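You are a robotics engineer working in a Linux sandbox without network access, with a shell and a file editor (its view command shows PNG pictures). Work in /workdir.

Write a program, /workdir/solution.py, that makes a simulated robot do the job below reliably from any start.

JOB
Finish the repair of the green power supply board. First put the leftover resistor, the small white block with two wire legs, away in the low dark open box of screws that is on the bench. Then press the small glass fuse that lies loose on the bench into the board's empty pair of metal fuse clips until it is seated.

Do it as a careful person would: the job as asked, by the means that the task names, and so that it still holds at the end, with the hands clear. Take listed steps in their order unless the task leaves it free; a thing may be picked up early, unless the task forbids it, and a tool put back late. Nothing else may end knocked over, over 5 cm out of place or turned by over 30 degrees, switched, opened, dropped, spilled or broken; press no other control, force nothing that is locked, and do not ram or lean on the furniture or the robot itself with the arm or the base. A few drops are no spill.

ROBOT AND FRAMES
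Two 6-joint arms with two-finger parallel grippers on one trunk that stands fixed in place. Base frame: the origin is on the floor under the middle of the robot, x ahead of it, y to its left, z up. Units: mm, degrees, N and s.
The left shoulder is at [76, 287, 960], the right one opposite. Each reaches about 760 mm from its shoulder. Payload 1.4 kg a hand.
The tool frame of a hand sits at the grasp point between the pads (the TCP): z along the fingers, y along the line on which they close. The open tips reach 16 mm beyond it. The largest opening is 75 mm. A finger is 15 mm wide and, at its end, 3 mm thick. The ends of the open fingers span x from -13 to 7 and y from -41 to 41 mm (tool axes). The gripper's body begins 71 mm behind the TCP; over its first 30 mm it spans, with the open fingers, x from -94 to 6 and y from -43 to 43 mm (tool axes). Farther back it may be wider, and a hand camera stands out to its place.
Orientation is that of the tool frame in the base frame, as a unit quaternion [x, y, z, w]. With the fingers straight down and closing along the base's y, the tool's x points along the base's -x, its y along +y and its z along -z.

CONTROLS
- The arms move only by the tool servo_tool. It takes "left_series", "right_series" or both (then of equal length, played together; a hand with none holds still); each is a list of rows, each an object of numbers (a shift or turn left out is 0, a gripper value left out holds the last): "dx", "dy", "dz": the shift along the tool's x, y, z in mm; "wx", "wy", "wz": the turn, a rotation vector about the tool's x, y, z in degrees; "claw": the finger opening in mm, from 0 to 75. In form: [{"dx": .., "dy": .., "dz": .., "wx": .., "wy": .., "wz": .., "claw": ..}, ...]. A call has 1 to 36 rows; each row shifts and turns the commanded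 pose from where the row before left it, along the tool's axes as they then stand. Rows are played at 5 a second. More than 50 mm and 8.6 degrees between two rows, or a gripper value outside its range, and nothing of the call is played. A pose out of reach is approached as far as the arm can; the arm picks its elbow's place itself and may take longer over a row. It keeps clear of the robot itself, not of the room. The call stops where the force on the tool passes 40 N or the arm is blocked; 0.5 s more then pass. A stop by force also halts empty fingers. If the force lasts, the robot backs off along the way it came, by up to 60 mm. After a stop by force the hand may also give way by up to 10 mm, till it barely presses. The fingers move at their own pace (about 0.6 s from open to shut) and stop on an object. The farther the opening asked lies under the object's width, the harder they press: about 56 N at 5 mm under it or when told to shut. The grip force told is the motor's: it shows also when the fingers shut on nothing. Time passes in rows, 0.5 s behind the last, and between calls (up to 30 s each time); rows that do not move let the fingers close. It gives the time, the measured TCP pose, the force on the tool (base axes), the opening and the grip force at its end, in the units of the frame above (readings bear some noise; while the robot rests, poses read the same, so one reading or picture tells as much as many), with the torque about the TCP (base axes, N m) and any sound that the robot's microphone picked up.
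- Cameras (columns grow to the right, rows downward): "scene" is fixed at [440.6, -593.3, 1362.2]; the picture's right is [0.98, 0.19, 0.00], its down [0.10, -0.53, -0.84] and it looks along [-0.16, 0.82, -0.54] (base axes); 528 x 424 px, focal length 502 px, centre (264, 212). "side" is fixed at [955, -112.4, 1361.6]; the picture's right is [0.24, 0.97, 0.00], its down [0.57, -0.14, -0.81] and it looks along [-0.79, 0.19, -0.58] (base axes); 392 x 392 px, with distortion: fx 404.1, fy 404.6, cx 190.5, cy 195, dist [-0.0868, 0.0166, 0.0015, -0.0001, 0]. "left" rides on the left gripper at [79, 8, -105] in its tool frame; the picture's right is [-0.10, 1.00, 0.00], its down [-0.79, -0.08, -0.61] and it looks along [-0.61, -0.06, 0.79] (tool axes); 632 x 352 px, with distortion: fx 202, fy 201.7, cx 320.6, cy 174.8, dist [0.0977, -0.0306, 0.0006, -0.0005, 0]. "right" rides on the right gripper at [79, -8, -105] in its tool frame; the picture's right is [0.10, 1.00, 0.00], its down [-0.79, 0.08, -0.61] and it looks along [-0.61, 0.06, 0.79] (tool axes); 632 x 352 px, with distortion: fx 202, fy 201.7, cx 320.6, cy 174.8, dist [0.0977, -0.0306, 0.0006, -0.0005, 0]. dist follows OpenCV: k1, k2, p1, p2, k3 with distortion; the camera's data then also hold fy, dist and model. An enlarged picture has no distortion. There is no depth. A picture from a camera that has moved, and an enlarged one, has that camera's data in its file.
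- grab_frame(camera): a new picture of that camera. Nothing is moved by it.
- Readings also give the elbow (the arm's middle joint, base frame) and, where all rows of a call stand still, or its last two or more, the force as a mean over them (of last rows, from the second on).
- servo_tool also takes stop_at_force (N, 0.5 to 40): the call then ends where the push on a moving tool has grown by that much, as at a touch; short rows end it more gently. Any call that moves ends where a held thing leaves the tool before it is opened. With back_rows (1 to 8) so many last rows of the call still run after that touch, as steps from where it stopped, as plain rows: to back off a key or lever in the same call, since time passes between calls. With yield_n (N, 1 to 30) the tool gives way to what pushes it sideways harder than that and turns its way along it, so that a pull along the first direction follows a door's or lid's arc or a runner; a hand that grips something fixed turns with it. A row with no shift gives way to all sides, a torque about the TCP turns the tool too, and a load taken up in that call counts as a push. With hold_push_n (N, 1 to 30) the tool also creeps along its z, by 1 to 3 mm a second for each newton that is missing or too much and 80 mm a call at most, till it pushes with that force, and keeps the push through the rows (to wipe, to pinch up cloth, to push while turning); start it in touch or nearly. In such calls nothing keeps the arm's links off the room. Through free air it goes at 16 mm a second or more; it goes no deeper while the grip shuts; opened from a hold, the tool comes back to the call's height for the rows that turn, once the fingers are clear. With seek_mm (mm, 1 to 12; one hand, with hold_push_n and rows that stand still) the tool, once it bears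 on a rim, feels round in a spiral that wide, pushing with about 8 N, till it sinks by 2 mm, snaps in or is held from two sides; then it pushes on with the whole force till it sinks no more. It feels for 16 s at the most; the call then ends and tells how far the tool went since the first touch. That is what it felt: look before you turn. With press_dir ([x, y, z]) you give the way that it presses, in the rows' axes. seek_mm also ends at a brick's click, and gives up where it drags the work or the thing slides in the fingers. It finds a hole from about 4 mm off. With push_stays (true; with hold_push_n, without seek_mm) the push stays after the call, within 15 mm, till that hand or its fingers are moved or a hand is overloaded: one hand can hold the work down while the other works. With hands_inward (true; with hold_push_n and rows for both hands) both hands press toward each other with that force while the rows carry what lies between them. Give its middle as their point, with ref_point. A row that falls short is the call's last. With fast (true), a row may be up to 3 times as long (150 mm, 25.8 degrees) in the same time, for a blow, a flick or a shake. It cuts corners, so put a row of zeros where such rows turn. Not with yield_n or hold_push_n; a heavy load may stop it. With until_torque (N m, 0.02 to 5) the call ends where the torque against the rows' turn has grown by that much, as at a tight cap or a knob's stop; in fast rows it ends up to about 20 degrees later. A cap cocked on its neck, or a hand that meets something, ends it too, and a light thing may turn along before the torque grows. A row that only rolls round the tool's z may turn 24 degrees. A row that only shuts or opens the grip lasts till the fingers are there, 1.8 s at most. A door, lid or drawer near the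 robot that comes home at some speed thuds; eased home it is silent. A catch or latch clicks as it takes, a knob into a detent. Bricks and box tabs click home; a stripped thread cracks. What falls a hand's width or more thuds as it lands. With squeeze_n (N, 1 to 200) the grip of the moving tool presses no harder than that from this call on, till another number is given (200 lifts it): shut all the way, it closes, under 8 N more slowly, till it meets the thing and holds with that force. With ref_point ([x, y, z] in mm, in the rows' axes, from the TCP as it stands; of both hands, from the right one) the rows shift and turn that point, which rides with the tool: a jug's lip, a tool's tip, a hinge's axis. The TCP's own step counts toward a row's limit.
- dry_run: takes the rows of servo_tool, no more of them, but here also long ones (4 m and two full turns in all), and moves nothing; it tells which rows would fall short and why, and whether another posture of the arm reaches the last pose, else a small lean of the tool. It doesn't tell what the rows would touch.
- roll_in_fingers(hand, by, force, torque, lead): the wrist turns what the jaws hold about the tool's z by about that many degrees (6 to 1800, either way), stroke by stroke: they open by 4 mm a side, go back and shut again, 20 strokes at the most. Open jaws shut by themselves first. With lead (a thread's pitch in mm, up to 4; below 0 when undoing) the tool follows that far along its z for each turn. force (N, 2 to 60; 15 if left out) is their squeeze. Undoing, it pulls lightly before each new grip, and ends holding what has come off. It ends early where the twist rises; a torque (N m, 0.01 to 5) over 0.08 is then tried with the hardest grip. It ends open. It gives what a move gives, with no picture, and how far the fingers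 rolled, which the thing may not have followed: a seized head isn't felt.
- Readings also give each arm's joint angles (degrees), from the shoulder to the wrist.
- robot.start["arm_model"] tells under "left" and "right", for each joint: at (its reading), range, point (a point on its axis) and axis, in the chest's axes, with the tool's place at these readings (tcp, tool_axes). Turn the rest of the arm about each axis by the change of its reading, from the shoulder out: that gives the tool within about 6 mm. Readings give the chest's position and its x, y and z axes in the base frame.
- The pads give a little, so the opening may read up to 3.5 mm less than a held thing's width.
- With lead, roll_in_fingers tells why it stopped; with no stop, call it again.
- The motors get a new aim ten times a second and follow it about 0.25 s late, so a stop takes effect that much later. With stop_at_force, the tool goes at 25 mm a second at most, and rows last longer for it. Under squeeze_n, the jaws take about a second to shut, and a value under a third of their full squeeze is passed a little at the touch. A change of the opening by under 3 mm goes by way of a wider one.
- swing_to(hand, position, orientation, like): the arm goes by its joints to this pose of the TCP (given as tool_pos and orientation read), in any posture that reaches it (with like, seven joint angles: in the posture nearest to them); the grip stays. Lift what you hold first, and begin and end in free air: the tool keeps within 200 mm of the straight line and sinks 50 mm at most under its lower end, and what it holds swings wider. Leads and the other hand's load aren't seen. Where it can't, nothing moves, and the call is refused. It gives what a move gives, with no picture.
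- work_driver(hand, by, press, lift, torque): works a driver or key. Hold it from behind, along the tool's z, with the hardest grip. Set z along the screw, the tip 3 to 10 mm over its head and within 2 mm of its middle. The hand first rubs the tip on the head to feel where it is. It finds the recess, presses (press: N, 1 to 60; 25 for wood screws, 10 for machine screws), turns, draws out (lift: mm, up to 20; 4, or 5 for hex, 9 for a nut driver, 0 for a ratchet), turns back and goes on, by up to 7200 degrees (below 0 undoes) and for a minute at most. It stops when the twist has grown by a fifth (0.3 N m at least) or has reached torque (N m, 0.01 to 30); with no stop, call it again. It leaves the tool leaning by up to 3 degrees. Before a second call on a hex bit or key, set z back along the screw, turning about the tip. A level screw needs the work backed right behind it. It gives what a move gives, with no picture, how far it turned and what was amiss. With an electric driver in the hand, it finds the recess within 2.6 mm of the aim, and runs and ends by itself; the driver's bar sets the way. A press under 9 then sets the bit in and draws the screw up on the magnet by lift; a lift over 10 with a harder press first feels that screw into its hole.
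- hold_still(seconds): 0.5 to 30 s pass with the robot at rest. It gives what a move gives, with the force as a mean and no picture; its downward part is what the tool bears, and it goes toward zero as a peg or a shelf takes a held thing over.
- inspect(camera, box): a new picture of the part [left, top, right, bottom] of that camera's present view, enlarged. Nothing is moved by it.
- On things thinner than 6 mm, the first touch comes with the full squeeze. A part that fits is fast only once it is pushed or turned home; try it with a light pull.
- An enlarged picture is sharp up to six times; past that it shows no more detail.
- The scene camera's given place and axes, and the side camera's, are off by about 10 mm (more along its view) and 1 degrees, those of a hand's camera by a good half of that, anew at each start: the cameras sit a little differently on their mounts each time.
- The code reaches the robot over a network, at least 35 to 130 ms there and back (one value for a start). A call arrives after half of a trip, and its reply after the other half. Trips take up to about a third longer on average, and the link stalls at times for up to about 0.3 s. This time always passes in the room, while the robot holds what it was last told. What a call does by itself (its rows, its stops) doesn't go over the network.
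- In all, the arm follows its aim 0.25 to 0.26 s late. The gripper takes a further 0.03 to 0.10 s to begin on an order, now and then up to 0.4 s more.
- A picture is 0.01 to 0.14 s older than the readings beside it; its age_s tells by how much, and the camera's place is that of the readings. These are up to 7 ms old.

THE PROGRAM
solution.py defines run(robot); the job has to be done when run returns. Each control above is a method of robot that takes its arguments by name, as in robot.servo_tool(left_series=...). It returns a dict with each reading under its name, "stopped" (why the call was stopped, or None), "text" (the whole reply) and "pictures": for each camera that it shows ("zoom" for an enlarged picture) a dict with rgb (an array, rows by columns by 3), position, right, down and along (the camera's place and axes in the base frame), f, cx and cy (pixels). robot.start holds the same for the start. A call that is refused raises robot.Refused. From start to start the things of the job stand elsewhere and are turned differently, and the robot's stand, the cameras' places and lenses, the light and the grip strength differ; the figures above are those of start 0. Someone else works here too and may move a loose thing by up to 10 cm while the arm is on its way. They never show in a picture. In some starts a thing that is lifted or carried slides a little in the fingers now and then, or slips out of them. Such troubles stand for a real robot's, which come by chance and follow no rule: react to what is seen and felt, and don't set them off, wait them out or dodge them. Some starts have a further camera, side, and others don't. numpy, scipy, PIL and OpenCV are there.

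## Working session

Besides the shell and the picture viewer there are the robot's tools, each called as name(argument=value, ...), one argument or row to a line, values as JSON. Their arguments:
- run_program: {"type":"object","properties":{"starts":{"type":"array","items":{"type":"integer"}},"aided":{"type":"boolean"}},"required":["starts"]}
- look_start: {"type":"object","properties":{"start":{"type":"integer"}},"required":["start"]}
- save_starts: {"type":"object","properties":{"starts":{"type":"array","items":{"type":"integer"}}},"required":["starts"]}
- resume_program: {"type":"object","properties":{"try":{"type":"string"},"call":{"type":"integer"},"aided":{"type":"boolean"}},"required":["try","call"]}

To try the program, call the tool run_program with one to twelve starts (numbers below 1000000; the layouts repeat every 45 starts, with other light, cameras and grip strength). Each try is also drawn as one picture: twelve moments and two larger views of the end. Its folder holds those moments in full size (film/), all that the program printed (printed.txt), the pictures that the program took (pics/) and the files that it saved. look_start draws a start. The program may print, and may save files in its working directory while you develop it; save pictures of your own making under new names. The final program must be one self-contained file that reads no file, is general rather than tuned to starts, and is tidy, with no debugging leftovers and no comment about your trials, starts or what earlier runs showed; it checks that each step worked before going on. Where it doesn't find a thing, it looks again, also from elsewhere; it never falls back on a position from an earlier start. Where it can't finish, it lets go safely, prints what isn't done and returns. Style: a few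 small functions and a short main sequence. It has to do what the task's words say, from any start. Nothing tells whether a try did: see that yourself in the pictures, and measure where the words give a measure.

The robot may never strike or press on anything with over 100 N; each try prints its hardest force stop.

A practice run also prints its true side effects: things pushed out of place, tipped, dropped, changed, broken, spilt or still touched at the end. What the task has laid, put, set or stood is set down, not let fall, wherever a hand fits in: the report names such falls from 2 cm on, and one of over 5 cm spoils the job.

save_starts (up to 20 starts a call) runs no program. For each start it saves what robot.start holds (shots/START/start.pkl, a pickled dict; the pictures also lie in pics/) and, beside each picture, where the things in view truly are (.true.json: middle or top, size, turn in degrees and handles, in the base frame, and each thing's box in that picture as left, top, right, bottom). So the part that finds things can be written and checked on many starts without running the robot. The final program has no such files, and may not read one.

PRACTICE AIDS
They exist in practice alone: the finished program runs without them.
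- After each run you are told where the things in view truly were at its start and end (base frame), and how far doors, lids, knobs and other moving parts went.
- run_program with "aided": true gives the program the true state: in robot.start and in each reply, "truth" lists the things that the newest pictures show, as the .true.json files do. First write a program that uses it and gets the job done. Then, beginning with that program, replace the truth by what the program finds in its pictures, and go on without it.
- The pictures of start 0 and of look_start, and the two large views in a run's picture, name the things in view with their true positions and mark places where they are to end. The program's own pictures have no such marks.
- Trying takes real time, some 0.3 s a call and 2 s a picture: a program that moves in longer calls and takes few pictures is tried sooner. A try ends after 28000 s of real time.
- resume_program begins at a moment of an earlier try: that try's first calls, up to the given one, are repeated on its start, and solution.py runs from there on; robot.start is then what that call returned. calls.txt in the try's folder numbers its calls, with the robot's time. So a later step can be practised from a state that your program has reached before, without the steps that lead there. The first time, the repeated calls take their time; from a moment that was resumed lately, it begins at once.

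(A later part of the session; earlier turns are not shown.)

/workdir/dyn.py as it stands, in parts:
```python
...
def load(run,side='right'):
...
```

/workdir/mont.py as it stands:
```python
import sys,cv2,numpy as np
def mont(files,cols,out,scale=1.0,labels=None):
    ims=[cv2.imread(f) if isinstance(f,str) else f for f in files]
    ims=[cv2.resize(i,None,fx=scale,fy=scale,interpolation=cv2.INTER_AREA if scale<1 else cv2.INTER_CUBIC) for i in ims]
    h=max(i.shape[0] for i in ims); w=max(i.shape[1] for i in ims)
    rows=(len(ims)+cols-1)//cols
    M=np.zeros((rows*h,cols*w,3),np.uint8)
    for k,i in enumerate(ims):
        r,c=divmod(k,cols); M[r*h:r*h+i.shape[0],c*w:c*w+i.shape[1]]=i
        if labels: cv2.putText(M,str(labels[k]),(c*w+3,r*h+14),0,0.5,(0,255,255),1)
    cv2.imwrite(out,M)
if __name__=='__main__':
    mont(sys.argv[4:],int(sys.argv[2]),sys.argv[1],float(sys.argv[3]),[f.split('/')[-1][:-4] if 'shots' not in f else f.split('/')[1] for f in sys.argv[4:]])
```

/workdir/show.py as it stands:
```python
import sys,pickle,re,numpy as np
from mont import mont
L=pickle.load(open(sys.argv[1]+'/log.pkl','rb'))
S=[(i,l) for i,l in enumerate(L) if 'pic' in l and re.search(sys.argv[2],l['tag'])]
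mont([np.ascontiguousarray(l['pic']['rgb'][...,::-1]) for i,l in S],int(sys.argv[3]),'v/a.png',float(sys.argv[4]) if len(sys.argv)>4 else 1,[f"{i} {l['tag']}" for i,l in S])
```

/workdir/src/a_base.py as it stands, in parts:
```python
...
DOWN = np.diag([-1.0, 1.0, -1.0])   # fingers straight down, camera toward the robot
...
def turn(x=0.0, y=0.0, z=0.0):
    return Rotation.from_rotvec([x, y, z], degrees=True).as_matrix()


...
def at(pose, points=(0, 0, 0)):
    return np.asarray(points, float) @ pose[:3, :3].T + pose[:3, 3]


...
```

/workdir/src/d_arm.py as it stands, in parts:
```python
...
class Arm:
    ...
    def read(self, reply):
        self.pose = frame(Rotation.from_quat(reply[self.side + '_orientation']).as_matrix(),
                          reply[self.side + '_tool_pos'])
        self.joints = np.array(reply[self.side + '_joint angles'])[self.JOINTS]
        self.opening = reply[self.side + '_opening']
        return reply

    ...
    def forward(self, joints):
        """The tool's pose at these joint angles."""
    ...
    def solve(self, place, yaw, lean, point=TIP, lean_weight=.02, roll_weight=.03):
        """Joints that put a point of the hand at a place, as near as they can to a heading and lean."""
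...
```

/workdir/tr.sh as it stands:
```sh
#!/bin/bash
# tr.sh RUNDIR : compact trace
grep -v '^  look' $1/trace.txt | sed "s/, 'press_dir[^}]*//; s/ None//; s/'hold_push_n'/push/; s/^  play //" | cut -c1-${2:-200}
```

```bash
cd /workdir; ./tr.sh runs/019_start0 260 | tail -32 | grep '^t'; grep -i -c -E 'sound|click|heard' runs/019_start0/{trace,calls,printed}.txt; tail -25 runs/019_start0/calls.txt | cut -c1-200; grep '^  look' runs/019_start0/trace.txt | grep -E 'run_|inhand' | tail -12; python show.py runs/019_start0 'run_|inhand' 4 0.75
```

```text
t96.1 r 1 d [ 0.1 -0.6 -3. ] got [ 0.5  0.2 -1.3] tip [494.3 -46.4 833.7] F [2.  0.3 1.7] w 11.7   
t97.0 r 1 d [-0.3 -0.8 -3. ] got [ 0.1 -0.6 -2.6] tip [494.4 -46.8 830.8] F [-0.3  1.   0.6] w 11.7   
t97.9 r 1 d [-0.3 -0.8 -3. ] got [-0.3 -0.7 -2.8] tip [493.9 -47.2 827.7] F [2.  1.2 1.4] w 11.7   
t98.7 r 1 d [ 0.1 -0.6 -3. ] got [ 0.  -0.5 -2.6] tip [494.  -47.5 825. ] F [2.8 1.9 1.8] w 11.7   
t99.6 r 1 d [ 0.2 -0.5 -3. ] got [ 1.4 -0.1 -0.7] tip [495.2 -47.7 824.2] F [1.1 0.6 2.1] w 11.7   
t101.9 r 6 d [0. 0. 0.] got [ 0.2 -1.3 -0.7] tip [495.1 -48.8 823.2] F [-0.6 -1.   0.7] w 4.1 0 {'squeeze_n': 20}  
t102.8 r 1 d [0. 0. 4.] got [ 0.3 -0.5  0.3] tip [495.1 -48.9 823.5] F [-3.3 -0.9 -1.2] w 4.1   
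t103.6 r 1 d [0. 0. 4.] got [ 0.1 -0.5  0.1] tip [494.9 -49.  823.6] F [-5.  -1.8 -1.4] w 4.1   
t104.5 r 1 d [0. 0. 4.] got [-1.2 -0.7  4.3] tip [493.2 -49.4 827.9] F [-3.8 -1.5 -1.8] w 4.1   heard: pop
t105.4 r 1 d [0. 0. 4.] got [-0.4 -1.   2.8] tip [492.6 -50.2 830.2] F [-2.9 -1.3 -1.6] w 4.1   
t106.2 r 1 d [0. 0. 4.] got [-0.5 -1.   2.5] tip [491.9 -50.9 832.5] F [-3.3 -1.9 -1.7] w 4.1   
t108.3 r 3 d [0. 0. 0.] got [1.3 0.5 2.6] tip [492.9 -49.9 835. ] F [ 5.8  3.9 -0.7] w 12.1 12   
t109.2 r 2 d [ 0.  0. 40.] got [-0.7 -0.8 33.4] tip [492.  -50.8 868.4] F [-1.7 -1.1 -3.5] w 12.1   
t110.0 r 1 d [0. 0. 8.] got [-0.4 -0.4  8.1] tip [491.6 -51.1 876.5] F [-3.6 -1.6 -2.8] w 12.1   
runs/019_start0/trace.txt:2
runs/019_start0/calls.txt:0
runs/019_start0/printed.txt:0
149 96.2 s inspect
150 97.0 s servo_tool
151 97.0 s inspect
152 97.9 s servo_tool
153 97.9 s inspect
154 98.7 s servo_tool
155 98.8 s inspect
156 99.6 s servo_tool
157 99.7 s inspect
158 101.9 s servo_tool
159 101.9 s inspect
160 102.8 s servo_tool
161 102.8 s inspect
162 103.6 s servo_tool
163 103.7 s inspect
164 104.5 s servo_tool
165 104.5 s inspect
166 105.4 s servo_tool
167 105.4 s inspect
168 106.2 s servo_tool
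169 106.3 s inspect
170 106.4 s inspect
171 108.3 s servo_tool
172 109.2 s servo_tool
173 110.0 s servo_tool
  look 31 inhand_right [497.9 -45.2 858.9] 6
  look 42 inhand_right [498.  -45.2 826.9] 6
  look 44 run_right [497.1 -44.9 819.1] 6
  look 46 run_right [498.3 -44.2 819.3] 6
  look 59 run_right [497.  -44.4 818.3] 6
  look 61 run_right [497.  -44.4 818.2] 6
  look 63 run_right [497.3 -44.5 817.8] 6
  look 65 run_right [496.9 -44.4 816.9] 6
  look 67 run_right [497.2 -44.3 816.1] 6
  look 69 run_right [497.2 -44.4 814.8] 6
  look 71 run_right [498.1 -43.9 819.2] 6
  look 87 run_right [496.4 -47.4 819.7] 6
```

View /workdir/v/a.png

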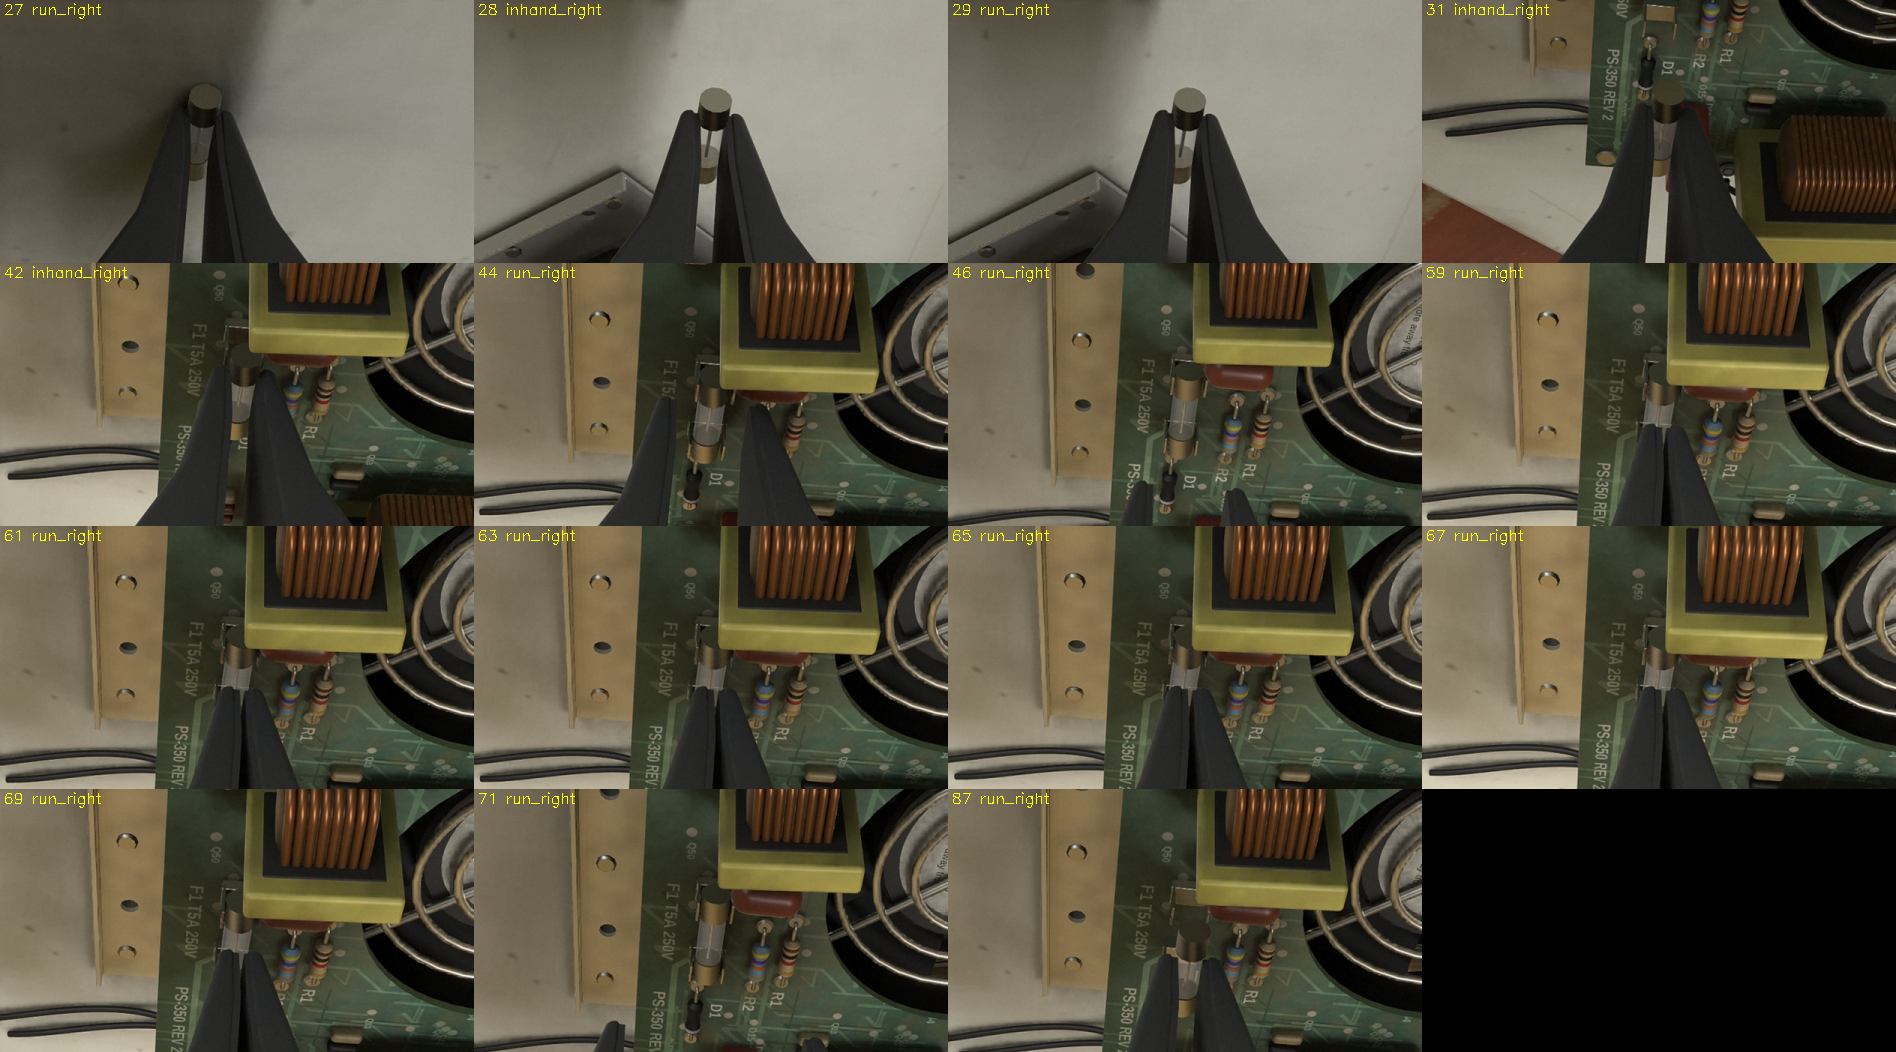

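```bash
cd /workdir; ./tr.sh runs/019_start0 260 | grep -B3 -A2 -i heard | head -8;  grep -c heard runs/018_start0/trace.txt
```

```text
board n 21 fuse@board [ 4.6 -0.  15.9] [-57.3   1.9   0.9] tip [ 0.7  0.6 13.3] tilt [-2.7 -1.6]
t66.7 r 1 d [-0.1 -0.5 -3. ] got [ 0.1 -0.8 -3. ] tip [496.6 -44.3 829.2] F [2.3 1.7 1.5] w 0.9   
board n 21 fuse@board [ 4.1  0.  13.1] [-57.3   1.9   0.9] tip [ 0.2  0.7 10.4] tilt [-2.7 -1.6]
t67.5 r 1 d [ 0.1 -0.4 -3. ] got [ 0.1  0.2 -2.9] tip [496.3 -44.  826.2] F [2.7 1.4 3.1] w 0.9   heard: snap
board n 20 fuse@board [3.8 0.1 9.8] [-57.3   1.9   0.8] tip [-0.1  0.8  7.1] tilt [-2.6 -1.6]
t70.2 r 10 d [0. 0. 0.] got [ 0.2 -0.   0.1] tip [496.1 -44.  825.8] F [3.2 1.1 3.7] w 0.9 {push: 2}  
--
t103.6 r 1 d [0. 0. 4.] got [ 0.1 -0.5  0.1] tip [494.9 -49.  823.6] F [-5.  -1.8 -1.4] w 4.1   
0
```

```bash
cd /workdir
cat src/find_old.py; cat > clr.py <<'EOF'
import json,glob,pickle,os
exec(open('src/a_base.py').read());exec(open('src/d_arm.py').read())
np.set_printoptions(precision=0,suppress=True,linewidth=220)
class R: pass
def hull(w):
    P=[]
    for h in range(0,88,6):
        for x in np.linspace(-5-.81*h,7,5):
            for s in (-1,1): P.append((x,s*(w/2+3.5+.23*h),16-h))
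    for x in np.linspace(-94,6,5):
        for y in (-43,0,43): P.append((x,y,-71))
    for y in (-30,0,30): P+= [(70,y,-90),(95,y,-105)]
    return np.array(P)
def dist(P,t):
    Q=(P-t['centre'])@turn(z=t['yaw']);d=abs(Q)-np.array(t['size'])/2
    return (norm(d.clip(0),axis=1)+d.max(1).clip(None,0)).min()
for s in range(40):
    th={}
    for f in glob.glob(f'shots/{s}/pics/*.true.json'):
        for t in json.load(open(f))['things']: th.setdefault(t['name'],t)
    r=R();r.start=pickle.load(open(f'shots/{s}/start.pkl','rb'))
    A=Arm(r,'left');res=th.get('power resistor');o='%2d '%s
    if not res: print(s,'none');continue
    for f in (0,180):
        q,e=A.solve(np.array(res['centre'])*(1,1,0)+(0,0,780),res['yaw']+f,0,np.array([1,0,16.]));P=A.forward(q)
        H=at(P,hull(26));lean=Rotation.from_matrix(turn(z=-res['yaw']-f)@P[:3,:3]@DOWN).as_euler('XYZ',degrees=True)
        o+='| e%5.2f J7%5.0f J4%3.0f rp%-10s box%4.0f brd%4.0f '%(e,q[5],q[2],lean[:2],*[dist(H,th[n]) if n in th else 999 for n in ('box of wood screws','power supply board')])
    print(o)
EOF
python clr.py
```

```text
def find(view, model):
    """The pose of the fuse, the resistor or the box on the bench, or None."""
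    if model is BOX:
        guesses = [frame(turn(z=yaw), spot + 22 * UP) for spot in spots(view, BENCH + 30, dark_patch, 3)
                   for yaw in (0, 60, 120)]
        fits = [view.fit(model, guess, 22, 20, (5, 5, 35)) for guess in guesses]
    else:
        height = BENCH + (2.6 if model is FUSE else 4.5)
        fits = [view.fit(model, frame(place=spot), 9, 22, (0, 5, 90)) for spot in spots(view, height, lone_speck, 6)]
    return max(fits, key=lambda found: found[1], default=(None, 0))


 0 | e 0.61 J7  113 J4127 rp[12. 24.]  box   1 brd 100 | e 0.00 J7  -43 J4107 rp[-0.  0.]  box  33 brd  31 
 1 | e 6.78 J7  113 J4 80 rp[86. 24.]  box   5 brd  79 | e 0.00 J7   -4 J4 64 rp[0. 0.]    box  95 brd  23 
 2 | e 1.19 J7 -113 J4100 rp[-37.  20.] box 172 brd  71 | e 0.00 J7   38 J4102 rp[0. 0.]    box 136 brd  21 
 3 | e 0.00 J7   32 J4105 rp[-0. -0.]  box  26 brd 118 | e 1.51 J7 -113 J4 86 rp[-50.   8.] box  25 brd  57 
 4 | e 0.00 J7    9 J4102 rp[0. 0.]    box  92 brd  35 | e 2.17 J7 -113 J4 91 rp[-72.   7.] box 134 brd  52 
 5 | e 0.00 J7   77 J4122 rp[0. 0.]    box  42 brd 104 | e 0.00 J7  -87 J4124 rp[-0. -0.]  box  68 brd  86 
 6 | e 0.00 J7   -5 J4122 rp[-0.  0.]  box  38 brd  48 | e 2.01 J7  113 J4 99 rp[ 66. -12.] box -12 brd 106 
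 7 | e 1.26 J7 -113 J4117 rp[-39.  23.] box  65 brd  33 | e 0.00 J7   33 J4116 rp[-0.  0.]  box  30 brd  77 
 8 | e 0.00 J7   80 J4100 rp[0. 0.]    box  21 brd 103 | e 0.00 J7  -87 J4102 rp[-0.  0.]  box  25 brd  83 
 9 | e 0.00 J7  -83 J4 59 rp[-0.  0.]  box  53 brd  -0 | e 0.00 J7   87 J4 61 rp[-0.  0.]  box  12 brd  40 
10 | e 0.00 J7   28 J4 69 rp[0. 0.]    box  57 brd  10 | e 3.77 J7 -113 J4 81 rp[-84.  50.] box 132 brd -21 
11 | e 0.00 J7  -49 J4111 rp[-0.  0.]  box  -2 brd  24 | e 0.24 J7  113 J4123 rp[6. 8.]    box   2 brd  70 
12 | e 0.00 J7   98 J4109 rp[ 0. -0.]  box  48 brd  67 | e 0.00 J7  -69 J4103 rp[-0. -0.]  box  77 brd  63 
13 | e 0.07 J7  113 J4 99 rp[1. 3.]    box  40 brd 103 | e 0.00 J7  -55 J4 83 rp[-0.  0.]  box  40 brd  75 
14 | e 0.00 J7  -90 J4108 rp[0. 0.]    box  63 brd 140 | e 0.00 J7   76 J4105 rp[0. 0.]    box  77 brd 149 
15 | e 0.02 J7  113 J4 94 rp[ 0. -1.]  box  72 brd  56 | e 0.00 J7  -57 J4 80 rp[-0.  0.]  box  78 brd  24 
16 | e 0.05 J7 -113 J4135 rp[-1. -2.]  box  29 brd 110 | e 0.00 J7   52 J4126 rp[0. 0.]    box   8 brd 107 
17 | e 0.00 J7   85 J4102 rp[0. 0.]    box  38 brd  64 | e 0.00 J7  -82 J4101 rp[0. 0.]    box  68 brd  32 
18 | e 0.46 J7 -113 J4 99 rp[-11.  16.] box 169 brd  -1 | e 0.00 J7   49 J4 83 rp[0. 0.]    box 127 brd  12 
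19 | e 0.40 J7 -113 J4124 rp[-4. 19.]  box 119 brd 108 | e 0.00 J7   47 J4101 rp[0. 0.]    box  48 brd 113 
20 | e 0.00 J7   56 J4103 rp[0. 0.]    box 102 brd  12 | e 0.30 J7 -113 J4101 rp[-9. -7.]  box  98 brd   3 
21 | e 0.00 J7   73 J4131 rp[0. 0.]    box 111 brd 137 | e 0.00 J7  -88 J4134 rp[0. 0.]    box 111 brd 118 
22 | e 1.61 J7 -113 J4 81 rp[-53.   9.] box 102 brd  33 | e 0.00 J7   30 J4101 rp[0. 0.]    box  36 brd 100 
23 | e 0.00 J7  -22 J4105 rp[-0.  0.]  box  31 brd  39 | e 1.84 J7  113 J4 87 rp[61.  7.]  box   3 brd  91 
24 | e 0.00 J7   89 J4102 rp[0. 0.]    box  49 brd  88 | e 0.00 J7  -78 J4 99 rp[-0.  0.]  box  43 brd  66 
25 | e 0.00 J7   -8 J4 50 rp[-0.  0.]  box 173 brd  21 | e11.59 J7  113 J4 72 rp[85. 27.]  box 127 brd  29 
26 | e 1.91 J7 -113 J4 80 rp[-62.  20.] box 100 brd  20 | e 0.00 J7   27 J4 92 rp[0. 0.]    box  37 brd 121 
27 | e 0.00 J7   85 J4116 rp[0. 0.]    box  48 brd  34 | e 0.00 J7  -79 J4115 rp[-0.  0.]  box  77 brd  19 
28 | e 0.00 J7  -39 J4 67 rp[-0.  0.]  box  51 brd  21 | e 1.89 J7  113 J4 63 rp[55. 35.]  box -18 brd  80 
29 | e 2.03 J7 -113 J4 91 rp[-67.   6.] box  50 brd  61 | e 0.00 J7   14 J4106 rp[ 0. -0.]  box  53 brd 148 
30 | e 0.39 J7 -113 J4111 rp[-12.  -8.] box  36 brd  96 | e 0.00 J7   53 J4116 rp[-0.  0.]  box  36 brd 123 
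31 | e 1.86 J7  113 J4 55 rp[49. 36.]  box  72 brd  -7 | e 0.00 J7  -42 J4 55 rp[ 0. -0.]  box 121 brd  -6 
32 | e 0.00 J7   63 J4131 rp[0. 0.]    box 111 brd 132 | e 0.22 J7 -103 J4130 rp[-6. -7.]  box 116 brd 124 
33 | e 0.00 J7    3 J4111 rp[-0.  0.]  box  35 brd 128 | e 2.13 J7 -113 J4 96 rp[-71.  -4.] box  86 brd  56 
34 | e 0.00 J7  -37 J4 77 rp[-0.  0.]  box  65 brd  21 | e 1.61 J7  113 J4 67 rp[51. 24.]  box   2 brd  88 
35 | e 0.58 J7  113 J4123 rp[10. 25.]  box   9 brd 184 | e 0.00 J7  -45 J4101 rp[-0.  0.]  box   4 brd 114 
36 | e10.19 J7 -113 J4 74 rp[-85.  30.] box 102 brd  16 | e 0.00 J7   11 J4 54 rp[-0.  0.]  box  80 brd  -0 
37 | e 0.00 J7  -40 J4101 rp[-0.  0.]  box  26 brd  44 | e 1.09 J7  113 J4104 rp[33. 23.]  box  63 brd 125 
38 | e 0.00 J7  -30 J4 96 rp[-0.  0.]  box 104 brd  22 | e 1.68 J7  113 J4 79 rp[55. 14.]  box  47 brd  -3 
39 | e 0.00 J7   52 J4100 rp[-0.  0.]  box  38 brd 138 | e 0.12 J7 -113 J4114 rp[-2.  5.]  box  69 brd 110 
```

```bash
cd /workdir; sed -e 's/-5-.81\*h/-5-.9*h/; s/P+= \[(70,y,-90),(95,y,-105)\]/P+= [(96,y,-92),(62,y,-118)]/; s/res\[.yaw.\]+f,0,np.array(\[1,0,16.\]))/res["yaw"]+f,15,np.array([2,0,17.]))/' clr.py > clr2.py; python clr2.py | awk -F'|' '{a=$2;b=$3; split(a,x,"J7"); split(b,y,"J7"); ea=substr(x[1],3)+0; eb=substr(y[1],3)+0; ja=x[2]+0; jb=y[2]+0; if(ja<0)ja=-ja; if(jb<0)jb=-jb; if (ea+ja/300<eb+jb/300) print $1,a, (eb<.1? "   ALT" b:""); else print $1,b,(ea<.1? "   ALT" a:"")}'
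```

```text
 0   e 0.00 J7  -48 J4120 rp[ -0. -15.] box  31 brd  63  
 1   e 0.01 J7   -5 J4 91 rp[ -0. -15.] box 102 brd  55  
 2   e 0.00 J7   42 J4117 rp[  0. -15.] box 142 brd  41  
 3   e 0.03 J7   35 J4120 rp[  0. -15.] box  42 brd 110  
 4   e 0.03 J7   10 J4119 rp[  0. -14.] box 103 brd  65  
 5   e 0.00 J7   85 J4124 rp[  0. -15.] box  57 brd  68     ALT e 0.03 J7  -96 J4122 rp[ -1. -15.] box  42 brd 116 
 6   e 0.00 J7   -6 J4138 rp[ -0. -15.] box  67 brd  81  
 7   e 0.00 J7   37 J4129 rp[  0. -15.] box  40 brd  90  
 8   e 0.00 J7   87 J4102 rp[  0. -15.] box  23 brd  69     ALT e 0.00 J7  -94 J4101 rp[ -0. -15.] box  21 brd 113 
 9   e 0.00 J7  -88 J4 61 rp[  0. -15.] box  29 brd  17     ALT e 0.00 J7   92 J4 60 rp[ -0. -15.] box  25 brd  14 
10   e 0.01 J7   30 J4 92 rp[  0. -15.] box  83 brd   8  
11   e 0.00 J7  -54 J4122 rp[ -0. -15.] box   1 brd  57  
12   e 0.04 J7  -75 J4106 rp[ -1. -14.] box  56 brd  64  
13   e 0.00 J7  -59 J4 95 rp[ -0. -15.] box  41 brd 106  
14   e 0.00 J7   83 J4108 rp[  0. -15.] box  65 brd 115  
15   e 0.00 J7  -61 J4 92 rp[ -0. -15.] box  73 brd  56  
16   e 0.00 J7   59 J4135 rp[  0. -15.] box  12 brd 111  
17   e 0.04 J7  -89 J4100 rp[ -1. -15.] box  29 brd  60  
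18   e 0.02 J7   53 J4 96 rp[  1. -14.] box 136 brd  13  
19   e 0.00 J7   52 J4114 rp[  0. -15.] box  81 brd 114  
20   e 0.00 J7   61 J4112 rp[  0. -15.] box 134 brd  13  
21   e 0.00 J7   82 J4133 rp[ -0. -15.] box 112 brd 110  
22   e 0.01 J7   33 J4117 rp[  0. -15.] box  64 brd 114  
23   e 0.04 J7  -24 J4120 rp[ -0. -13.] box  45 brd  66  
24   e 0.15 J7  -84 J4 94 rp[ -5. -15.] box  39 brd  90  
25   e 0.02 J7   -8 J4 81 rp[ -0. -14.] box 154 brd  41  
26   e 0.07 J7   29 J4107 rp[  1. -13.] box  64 brd 123  
27   e 0.00 J7  -87 J4116 rp[ -0. -15.] box  31 brd  22     ALT e 0.03 J7   94 J4115 rp[  0. -15.] box  82 brd  20 
28   e 0.00 J7  -42 J4 87 rp[ -0. -15.] box  29 brd  40  
29   e 0.06 J7   15 J4120 rp[  0. -12.] box  77 brd 154  
30   e 0.00 J7   60 J4125 rp[ -0. -15.] box  50 brd 100  
31   e 0.00 J7  -45 J4 78 rp[ -0. -15.] box 102 brd  -4  
32   e 0.00 J7   72 J4136 rp[  0. -15.] box 120 brd 132  
33   e 0.07 J7    4 J4125 rp[  0. -12.] box  54 brd 139  
34   e 0.03 J7  -40 J4 94 rp[ -0. -14.] box  47 brd  43  
35   e 0.00 J7  -49 J4114 rp[ -0. -15.] box  10 brd 143  
36   e 0.00 J7   11 J4 85 rp[  0. -15.] box  69 brd   8  
37   e 0.00 J7  -44 J4116 rp[ -0. -15.] box  44 brd  76  
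38   e 0.01 J7  -33 J4112 rp[ -0. -15.] box 104 brd  41  
39   e 0.00 J7   57 J4111 rp[  0. -15.] box  57 brd 119  
```

```bash
cd /workdir; ls; ls src; cat build.sh; cat src/a_base.py src/b_vision.py
```

```text
ba.pkl
ba.py
ba2.py
build.sh
canon.pkl
canon.py
clr.py
clr2.py
dots.npy
dyn.py
dyn2.py
dyn3.py
kin.py
lib0.py
mont.py
ortho.py
pics
runs
shots
show.py
show2.py
solution.py
src
start0
t2.py
t3.py
t4.py
t5.py
t6.py
t7.py
t8.py
t9.py
table.py
tr.sh
tv.py
tv2.py
tv3.py
tv4.py
v
vis0.py
wire.py
a_base.py
b_vision.py
c_board.py
d_arm.py
find_old.py
hooks.py
x1.py
x2.py
x3.py
x4.py
#!/bin/bash
# build.sh part... : solution.py = core + parts
cd /workdir; cat src/a_base.py src/b_vision.py src/c_board.py src/d_arm.py > solution.py
for p in "$@"; do cat src/$p.py >> solution.py; done
python -c "import solution" ; rm -f trace.txt
"""Put the leftover resistor into the box of screws, then seat the fuse in the board's clips.

Lengths are in mm, angles in degrees, poses are 4 x 4 matrices in the base frame. The arms'
readings are only roughly true, so each target is measured again from the hand that works on it.
"""
import cv2
import numpy as np
from numpy.linalg import inv, norm
from scipy.optimize import least_squares
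from scipy.spatial import cKDTree
from scipy.spatial.transform import Rotation

BENCH = 780.0                       # height of the bench top
UP = np.array([0.0, 0.0, 1.0])
DOWN = np.diag([-1.0, 1.0, -1.0])   # fingers straight down, camera toward the robot
TIP = np.array([7.0, 0.0, 16.0])    # between the pads' corners next to the camera (tool axes)
RANDOM = np.random.default_rng(0)


class Trouble(Exception):
    """A step did not work out."""


def turn(x=0.0, y=0.0, z=0.0):
    return Rotation.from_rotvec([x, y, z], degrees=True).as_matrix()


def angles(rotation):
    return Rotation.from_matrix(rotation).as_rotvec(degrees=True)


def frame(rotation=np.eye(3), place=(0, 0, 0)):
    pose = np.eye(4)
    pose[:3, :3], pose[:3, 3] = rotation, place
    return pose


def at(pose, points=(0, 0, 0)):
    return np.asarray(points, float) @ pose[:3, :3].T + pose[:3, 3]


def heading(pose):
    return np.degrees(np.arctan2(pose[1, 0], pose[0, 0]))


def unit(vectors):
    return vectors / norm(vectors, axis=-1, keepdims=True)


# ---------------------------------------------------------------- seeing
# A shape is a list of point pairs on a thing: (a, b, weight for "a is brighter than b",
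# weight for "a differs from b"). It is placed where the picture agrees with it best.

def shape(pairs):
    a, b, brighter, differs = (np.array(column, np.float32) for column in zip(*pairs))
    total = np.abs(brighter).sum() + differs.clip(0).sum()
    return np.r_[a, b], brighter / total, differs / total


def calm_ring(length, width, height):
    ring = [(length * np.cos(a), width * np.sin(a), height) for a in np.radians(range(0, 360, 10))]
    return [(a, b, 0, -1.5) for a, b in zip(ring, ring[1:] + ring[:1])]


def fuse_shape():
    pairs = []
    for d in (.35, .7):
        pairs += [((x * end, (2.6 + d) * side, 0), (x * end, (2.6 - d) * side, 0), .7, .2)
                  for x in (5.6, 6.9, 8.1, 9.4) for end in (-1, 1) for side in (-1, 1)]
        for a in np.radians([-58, -42, -20, 20, 42, 58]):
            y, z = 2.6 * np.sin(a), 2.6 * np.cos(a)
            pairs += [((x + e, y, z), (x - e, y, z), .7, .3) for x, e in ((5, -d), (-5, d), (-10, -d))]
            pairs += [((10 + d, y, -z), (10 - d, y, -z), .7, .2), ((10 + d, y, z), (10 - d, y, z), 0, .4)]
    return pairs


def resistor_shape():
    pairs = []
    for side in (-1, 1):
        for x in np.linspace(-9, 9, 10):
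            pairs += [((x, 3.6 * side, 4.5), (x, 1.0 * side, 4.5), 1, 0),
                      ((x, 3.9 * side, 4.5), (x, 5.6 * side, 4.5), .3, .5)]
        pairs += [((10.2 * side, y, 4.5), (11.8 * side, y, 4.5), .3, .5) for y in (-3.8, -2.6, 2.6, 3.8)]
        pairs += [((x * side, 0, 0), (x * side, y, 0), 0, .7) for x in range(16, 27, 2) for y in (-1.5, 1.5)]
    pairs += [((x, 3.8, 4.5), (x, -3.8, 4.5), 0, -2) for x in range(-9, 10, 2)]
    pairs += [((x * end, 2.5, 0), (x * end, -2.5, 0), 0, -2) for x in range(18, 31, 3) for end in (-1, 1)]
    return pairs + calm_ring(33, 16, -4.5)


def box_shape():
    """The thin pale rim round the dark opening, and the dark walls on the bench."""
    pairs = []
    for side in (-1, 1):
        rim = [(x, 28 * side, 0, side) for x in np.linspace(-42, 42, 9)]
        rim += [(51.5 * side, y, side, 0) for y in np.linspace(-22, 22, 9)]
        for x, y, u, v in rim:
            pairs += [((x + a * u, y + a * v, z), (x + b * u, y + b * v, z), weight, 0) for a, b, z, weight in (
                (0, -2.5, 0, 1), (1.2, -1.5, 0, .6), (25, -8, 0, .3), (10, -3, -52, .3), (35, -8, -48, .3))]
    return pairs


def finger_shape(opening):
    """The outline of both dark fingertips against the bench, about TIP."""
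    outline = [((0, y, z), UP) for y, z in ((.3, -.85), (.7, -.8), (1.9, 0), (2.3, 0))]
    outline += [((x, 0, -.9), (0, -1, 0)) for x in (-.5, -2, -4, -6, -8, -10)]
    outline += [((0, 2.9 - .172 * z, z), (0, 1, 0)) for z in (-2, -4, -7, -10, -13, -17)]
    return [((point + np.multiply(out, gap) + (0, opening / 2, 0)) * (1, side, 1),
             (point - np.multiply(out, min(gap, 1)) + (0, opening / 2, 0)) * (1, side, 1), 1, 0)
            for point, out in outline for side in (-1, 1) for gap in (.25, 2.5)]


FUSE, BARE_FUSE = shape(fuse_shape() + calm_ring(15, 7.5, 0)), shape(fuse_shape())
RESISTOR, BOX = shape(resistor_shape()), shape(box_shape())


class View:
    """An enlarged picture from a hand camera."""

    def __init__(self, picture, camera):
        self.rgb = picture['rgb'].astype(np.float32)
        self.red, green, self.blue = (np.log(blur(channel, .8) + 8) for channel in cv2.split(self.rgb))
        black = green < cv2.morphologyEx(green, cv2.MORPH_CLOSE, np.ones((31, 31))) - .85
        self.blue[cv2.dilate(np.uint8(black), np.ones((7, 7))) > 0] = np.nan
        self.lens = np.array([[picture['f'], 0, picture['cx'] - .5], [0, picture['f'], picture['cy'] - .5], [0, 0, 1]])
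        self.camera, self.eye = camera, at(camera)
        self.matrix = self.lens @ inv(camera)[:3]

    def flat(self, plane, size, scale):
        """The picture laid onto a plane around its origin, and the map from its pixels to ours."""
        grid = [[1 / scale, 0, -size[0] / 2], [0, 1 / scale, -size[1] / 2], [0, 0, 1]]
        warp = (self.matrix @ plane)[:, [0, 1, 3]] @ grid
        return cv2.warpPerspective(self.rgb, warp, (int(size[0] * scale), int(size[1] * scale)),
                                   flags=cv2.INTER_LINEAR | cv2.WARP_INVERSE_MAP), warp

    def agreement(self, model, rotations, places):
        (points, brighter, differs), image = model, self.red
        if model is FUSE or model is BARE_FUSE:     # a cylinder shows the same side from all round
            axis, toward, image = rotations[..., 0], self.eye - places, self.blue
            axis = axis * np.sign((axis * toward).sum(1, keepdims=True))
            across = unit(np.cross(toward, axis))
            rotations = np.stack([axis, across, np.cross(axis, across)], -1)
        seen = (self.matrix[:, :3] @ rotations).astype(np.float32) @ points.T
        seen += ((places - self.eye) @ self.matrix[:, :3].T)[..., None]
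        shade = cv2.remap(image, seen[:, 0] / seen[:, 2], seen[:, 1] / seen[:, 2], cv2.INTER_LINEAR,
                          borderValue=np.nan)
        step = np.nan_to_num(shade[:, :len(brighter)] - shade[:, len(brighter):])
        step /= np.abs(step) + .12
        return step @ brighter + step ** 2 @ differs

    def fit(self, model, guess, across, depth, turns):
        """The best pose of a shape within these spreads about a guess, and how well it agrees."""
        ray = unit(at(guess) - self.eye)
        side = unit(np.cross(ray, self.camera[:3, 1]))
        spread = np.r_[across, across, depth, turns]

        def poses(trials):
            turned = Rotation.from_euler('xyz', trials[:, 3:] * spread[3:], degrees=True).as_matrix()
            return guess[:3, :3] @ turned, at(guess) + trials[:, :3] * spread[:3] @ [side, np.cross(ray, side), ray]

        trials = RANDOM.uniform(-1, 1, (6000, 6))
        for shrink in np.geomspace(.3, .01, 12):
            marks = self.agreement(model, *poses(trials)) - .01 * (trials[:, 2:5] ** 2).sum(1)
            best = trials[np.argsort(-marks)[:25]]
            first, second, third = best[RANDOM.integers(25, size=(3, 500))]
            trials = np.r_[best, first + .5 * (second - third) + RANDOM.normal(0, shrink, (500, 6))].clip(-1.2, 1.2)
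        rotations, places = poses(best[:1])
        return frame(rotations[0], places[0]), marks.max()


def spots(view, height, measure, count):
    """The places at this height over the work area where a measure of the picture peaks."""
    plane, size = frame(place=(450, 0, height)), (400, 1000)
    image, _ = view.flat(plane, size, 1)
    inside = cv2.erode(np.uint8(image.sum(2) > 0), np.ones((5, 5)))
    white = np.percentile(image[inside > 0], 90, axis=0)
    marks = measure(*(image / white).transpose(2, 0, 1), inside) * inside
    y, x = np.nonzero((marks == cv2.dilate(marks, np.ones((21, 21)))) & (marks > 0))
    return [at(plane, (x[i] - size[0] / 2, y[i] - size[1] / 2, 0)) for i in np.argsort(-marks[y, x])[:count]]


def blur(image, sigma):
    return cv2.GaussianBlur(np.float32(image), (0, 0), sigma)


def lone_speck(red, green, blue, inside):
    """Fine detail on the pale bench, away from anything big that is dark or coloured."""
    dark = green < np.maximum(.38, .55 * cv2.morphologyEx(green, cv2.MORPH_CLOSE, np.ones((9, 9))))
    _, labels, sizes, _ = cv2.connectedComponentsWithStats(np.uint8(dark | (red > 1.3 * green) | (green > 1.15 * red)))
    clutter = np.uint8((sizes[:, 2:4].max(1) > 36)[labels] & (labels > 0))
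    free = 1 - cv2.dilate(cv2.morphologyEx(clutter, cv2.MORPH_CLOSE, np.ones((11, 11))), np.ones((5, 5)))
    shade = np.log(blue + .04)
    busy = np.abs(blur(shade, .7) - blur(shade, 2)) * free
    return free * (blur(busy, 5) - 1.5 * blur(busy, 14)) * blur(free, 20) ** 4


def dark_patch(red, green, blue, inside):
    """A grey-black area about as big as the box."""
    dark = (green < .55) & (red < 1.25 * green) & (green < 1.12 * red) & (inside > 0)
    return blur(dark, 22) - .7 * blur(dark, 60) - .1
```

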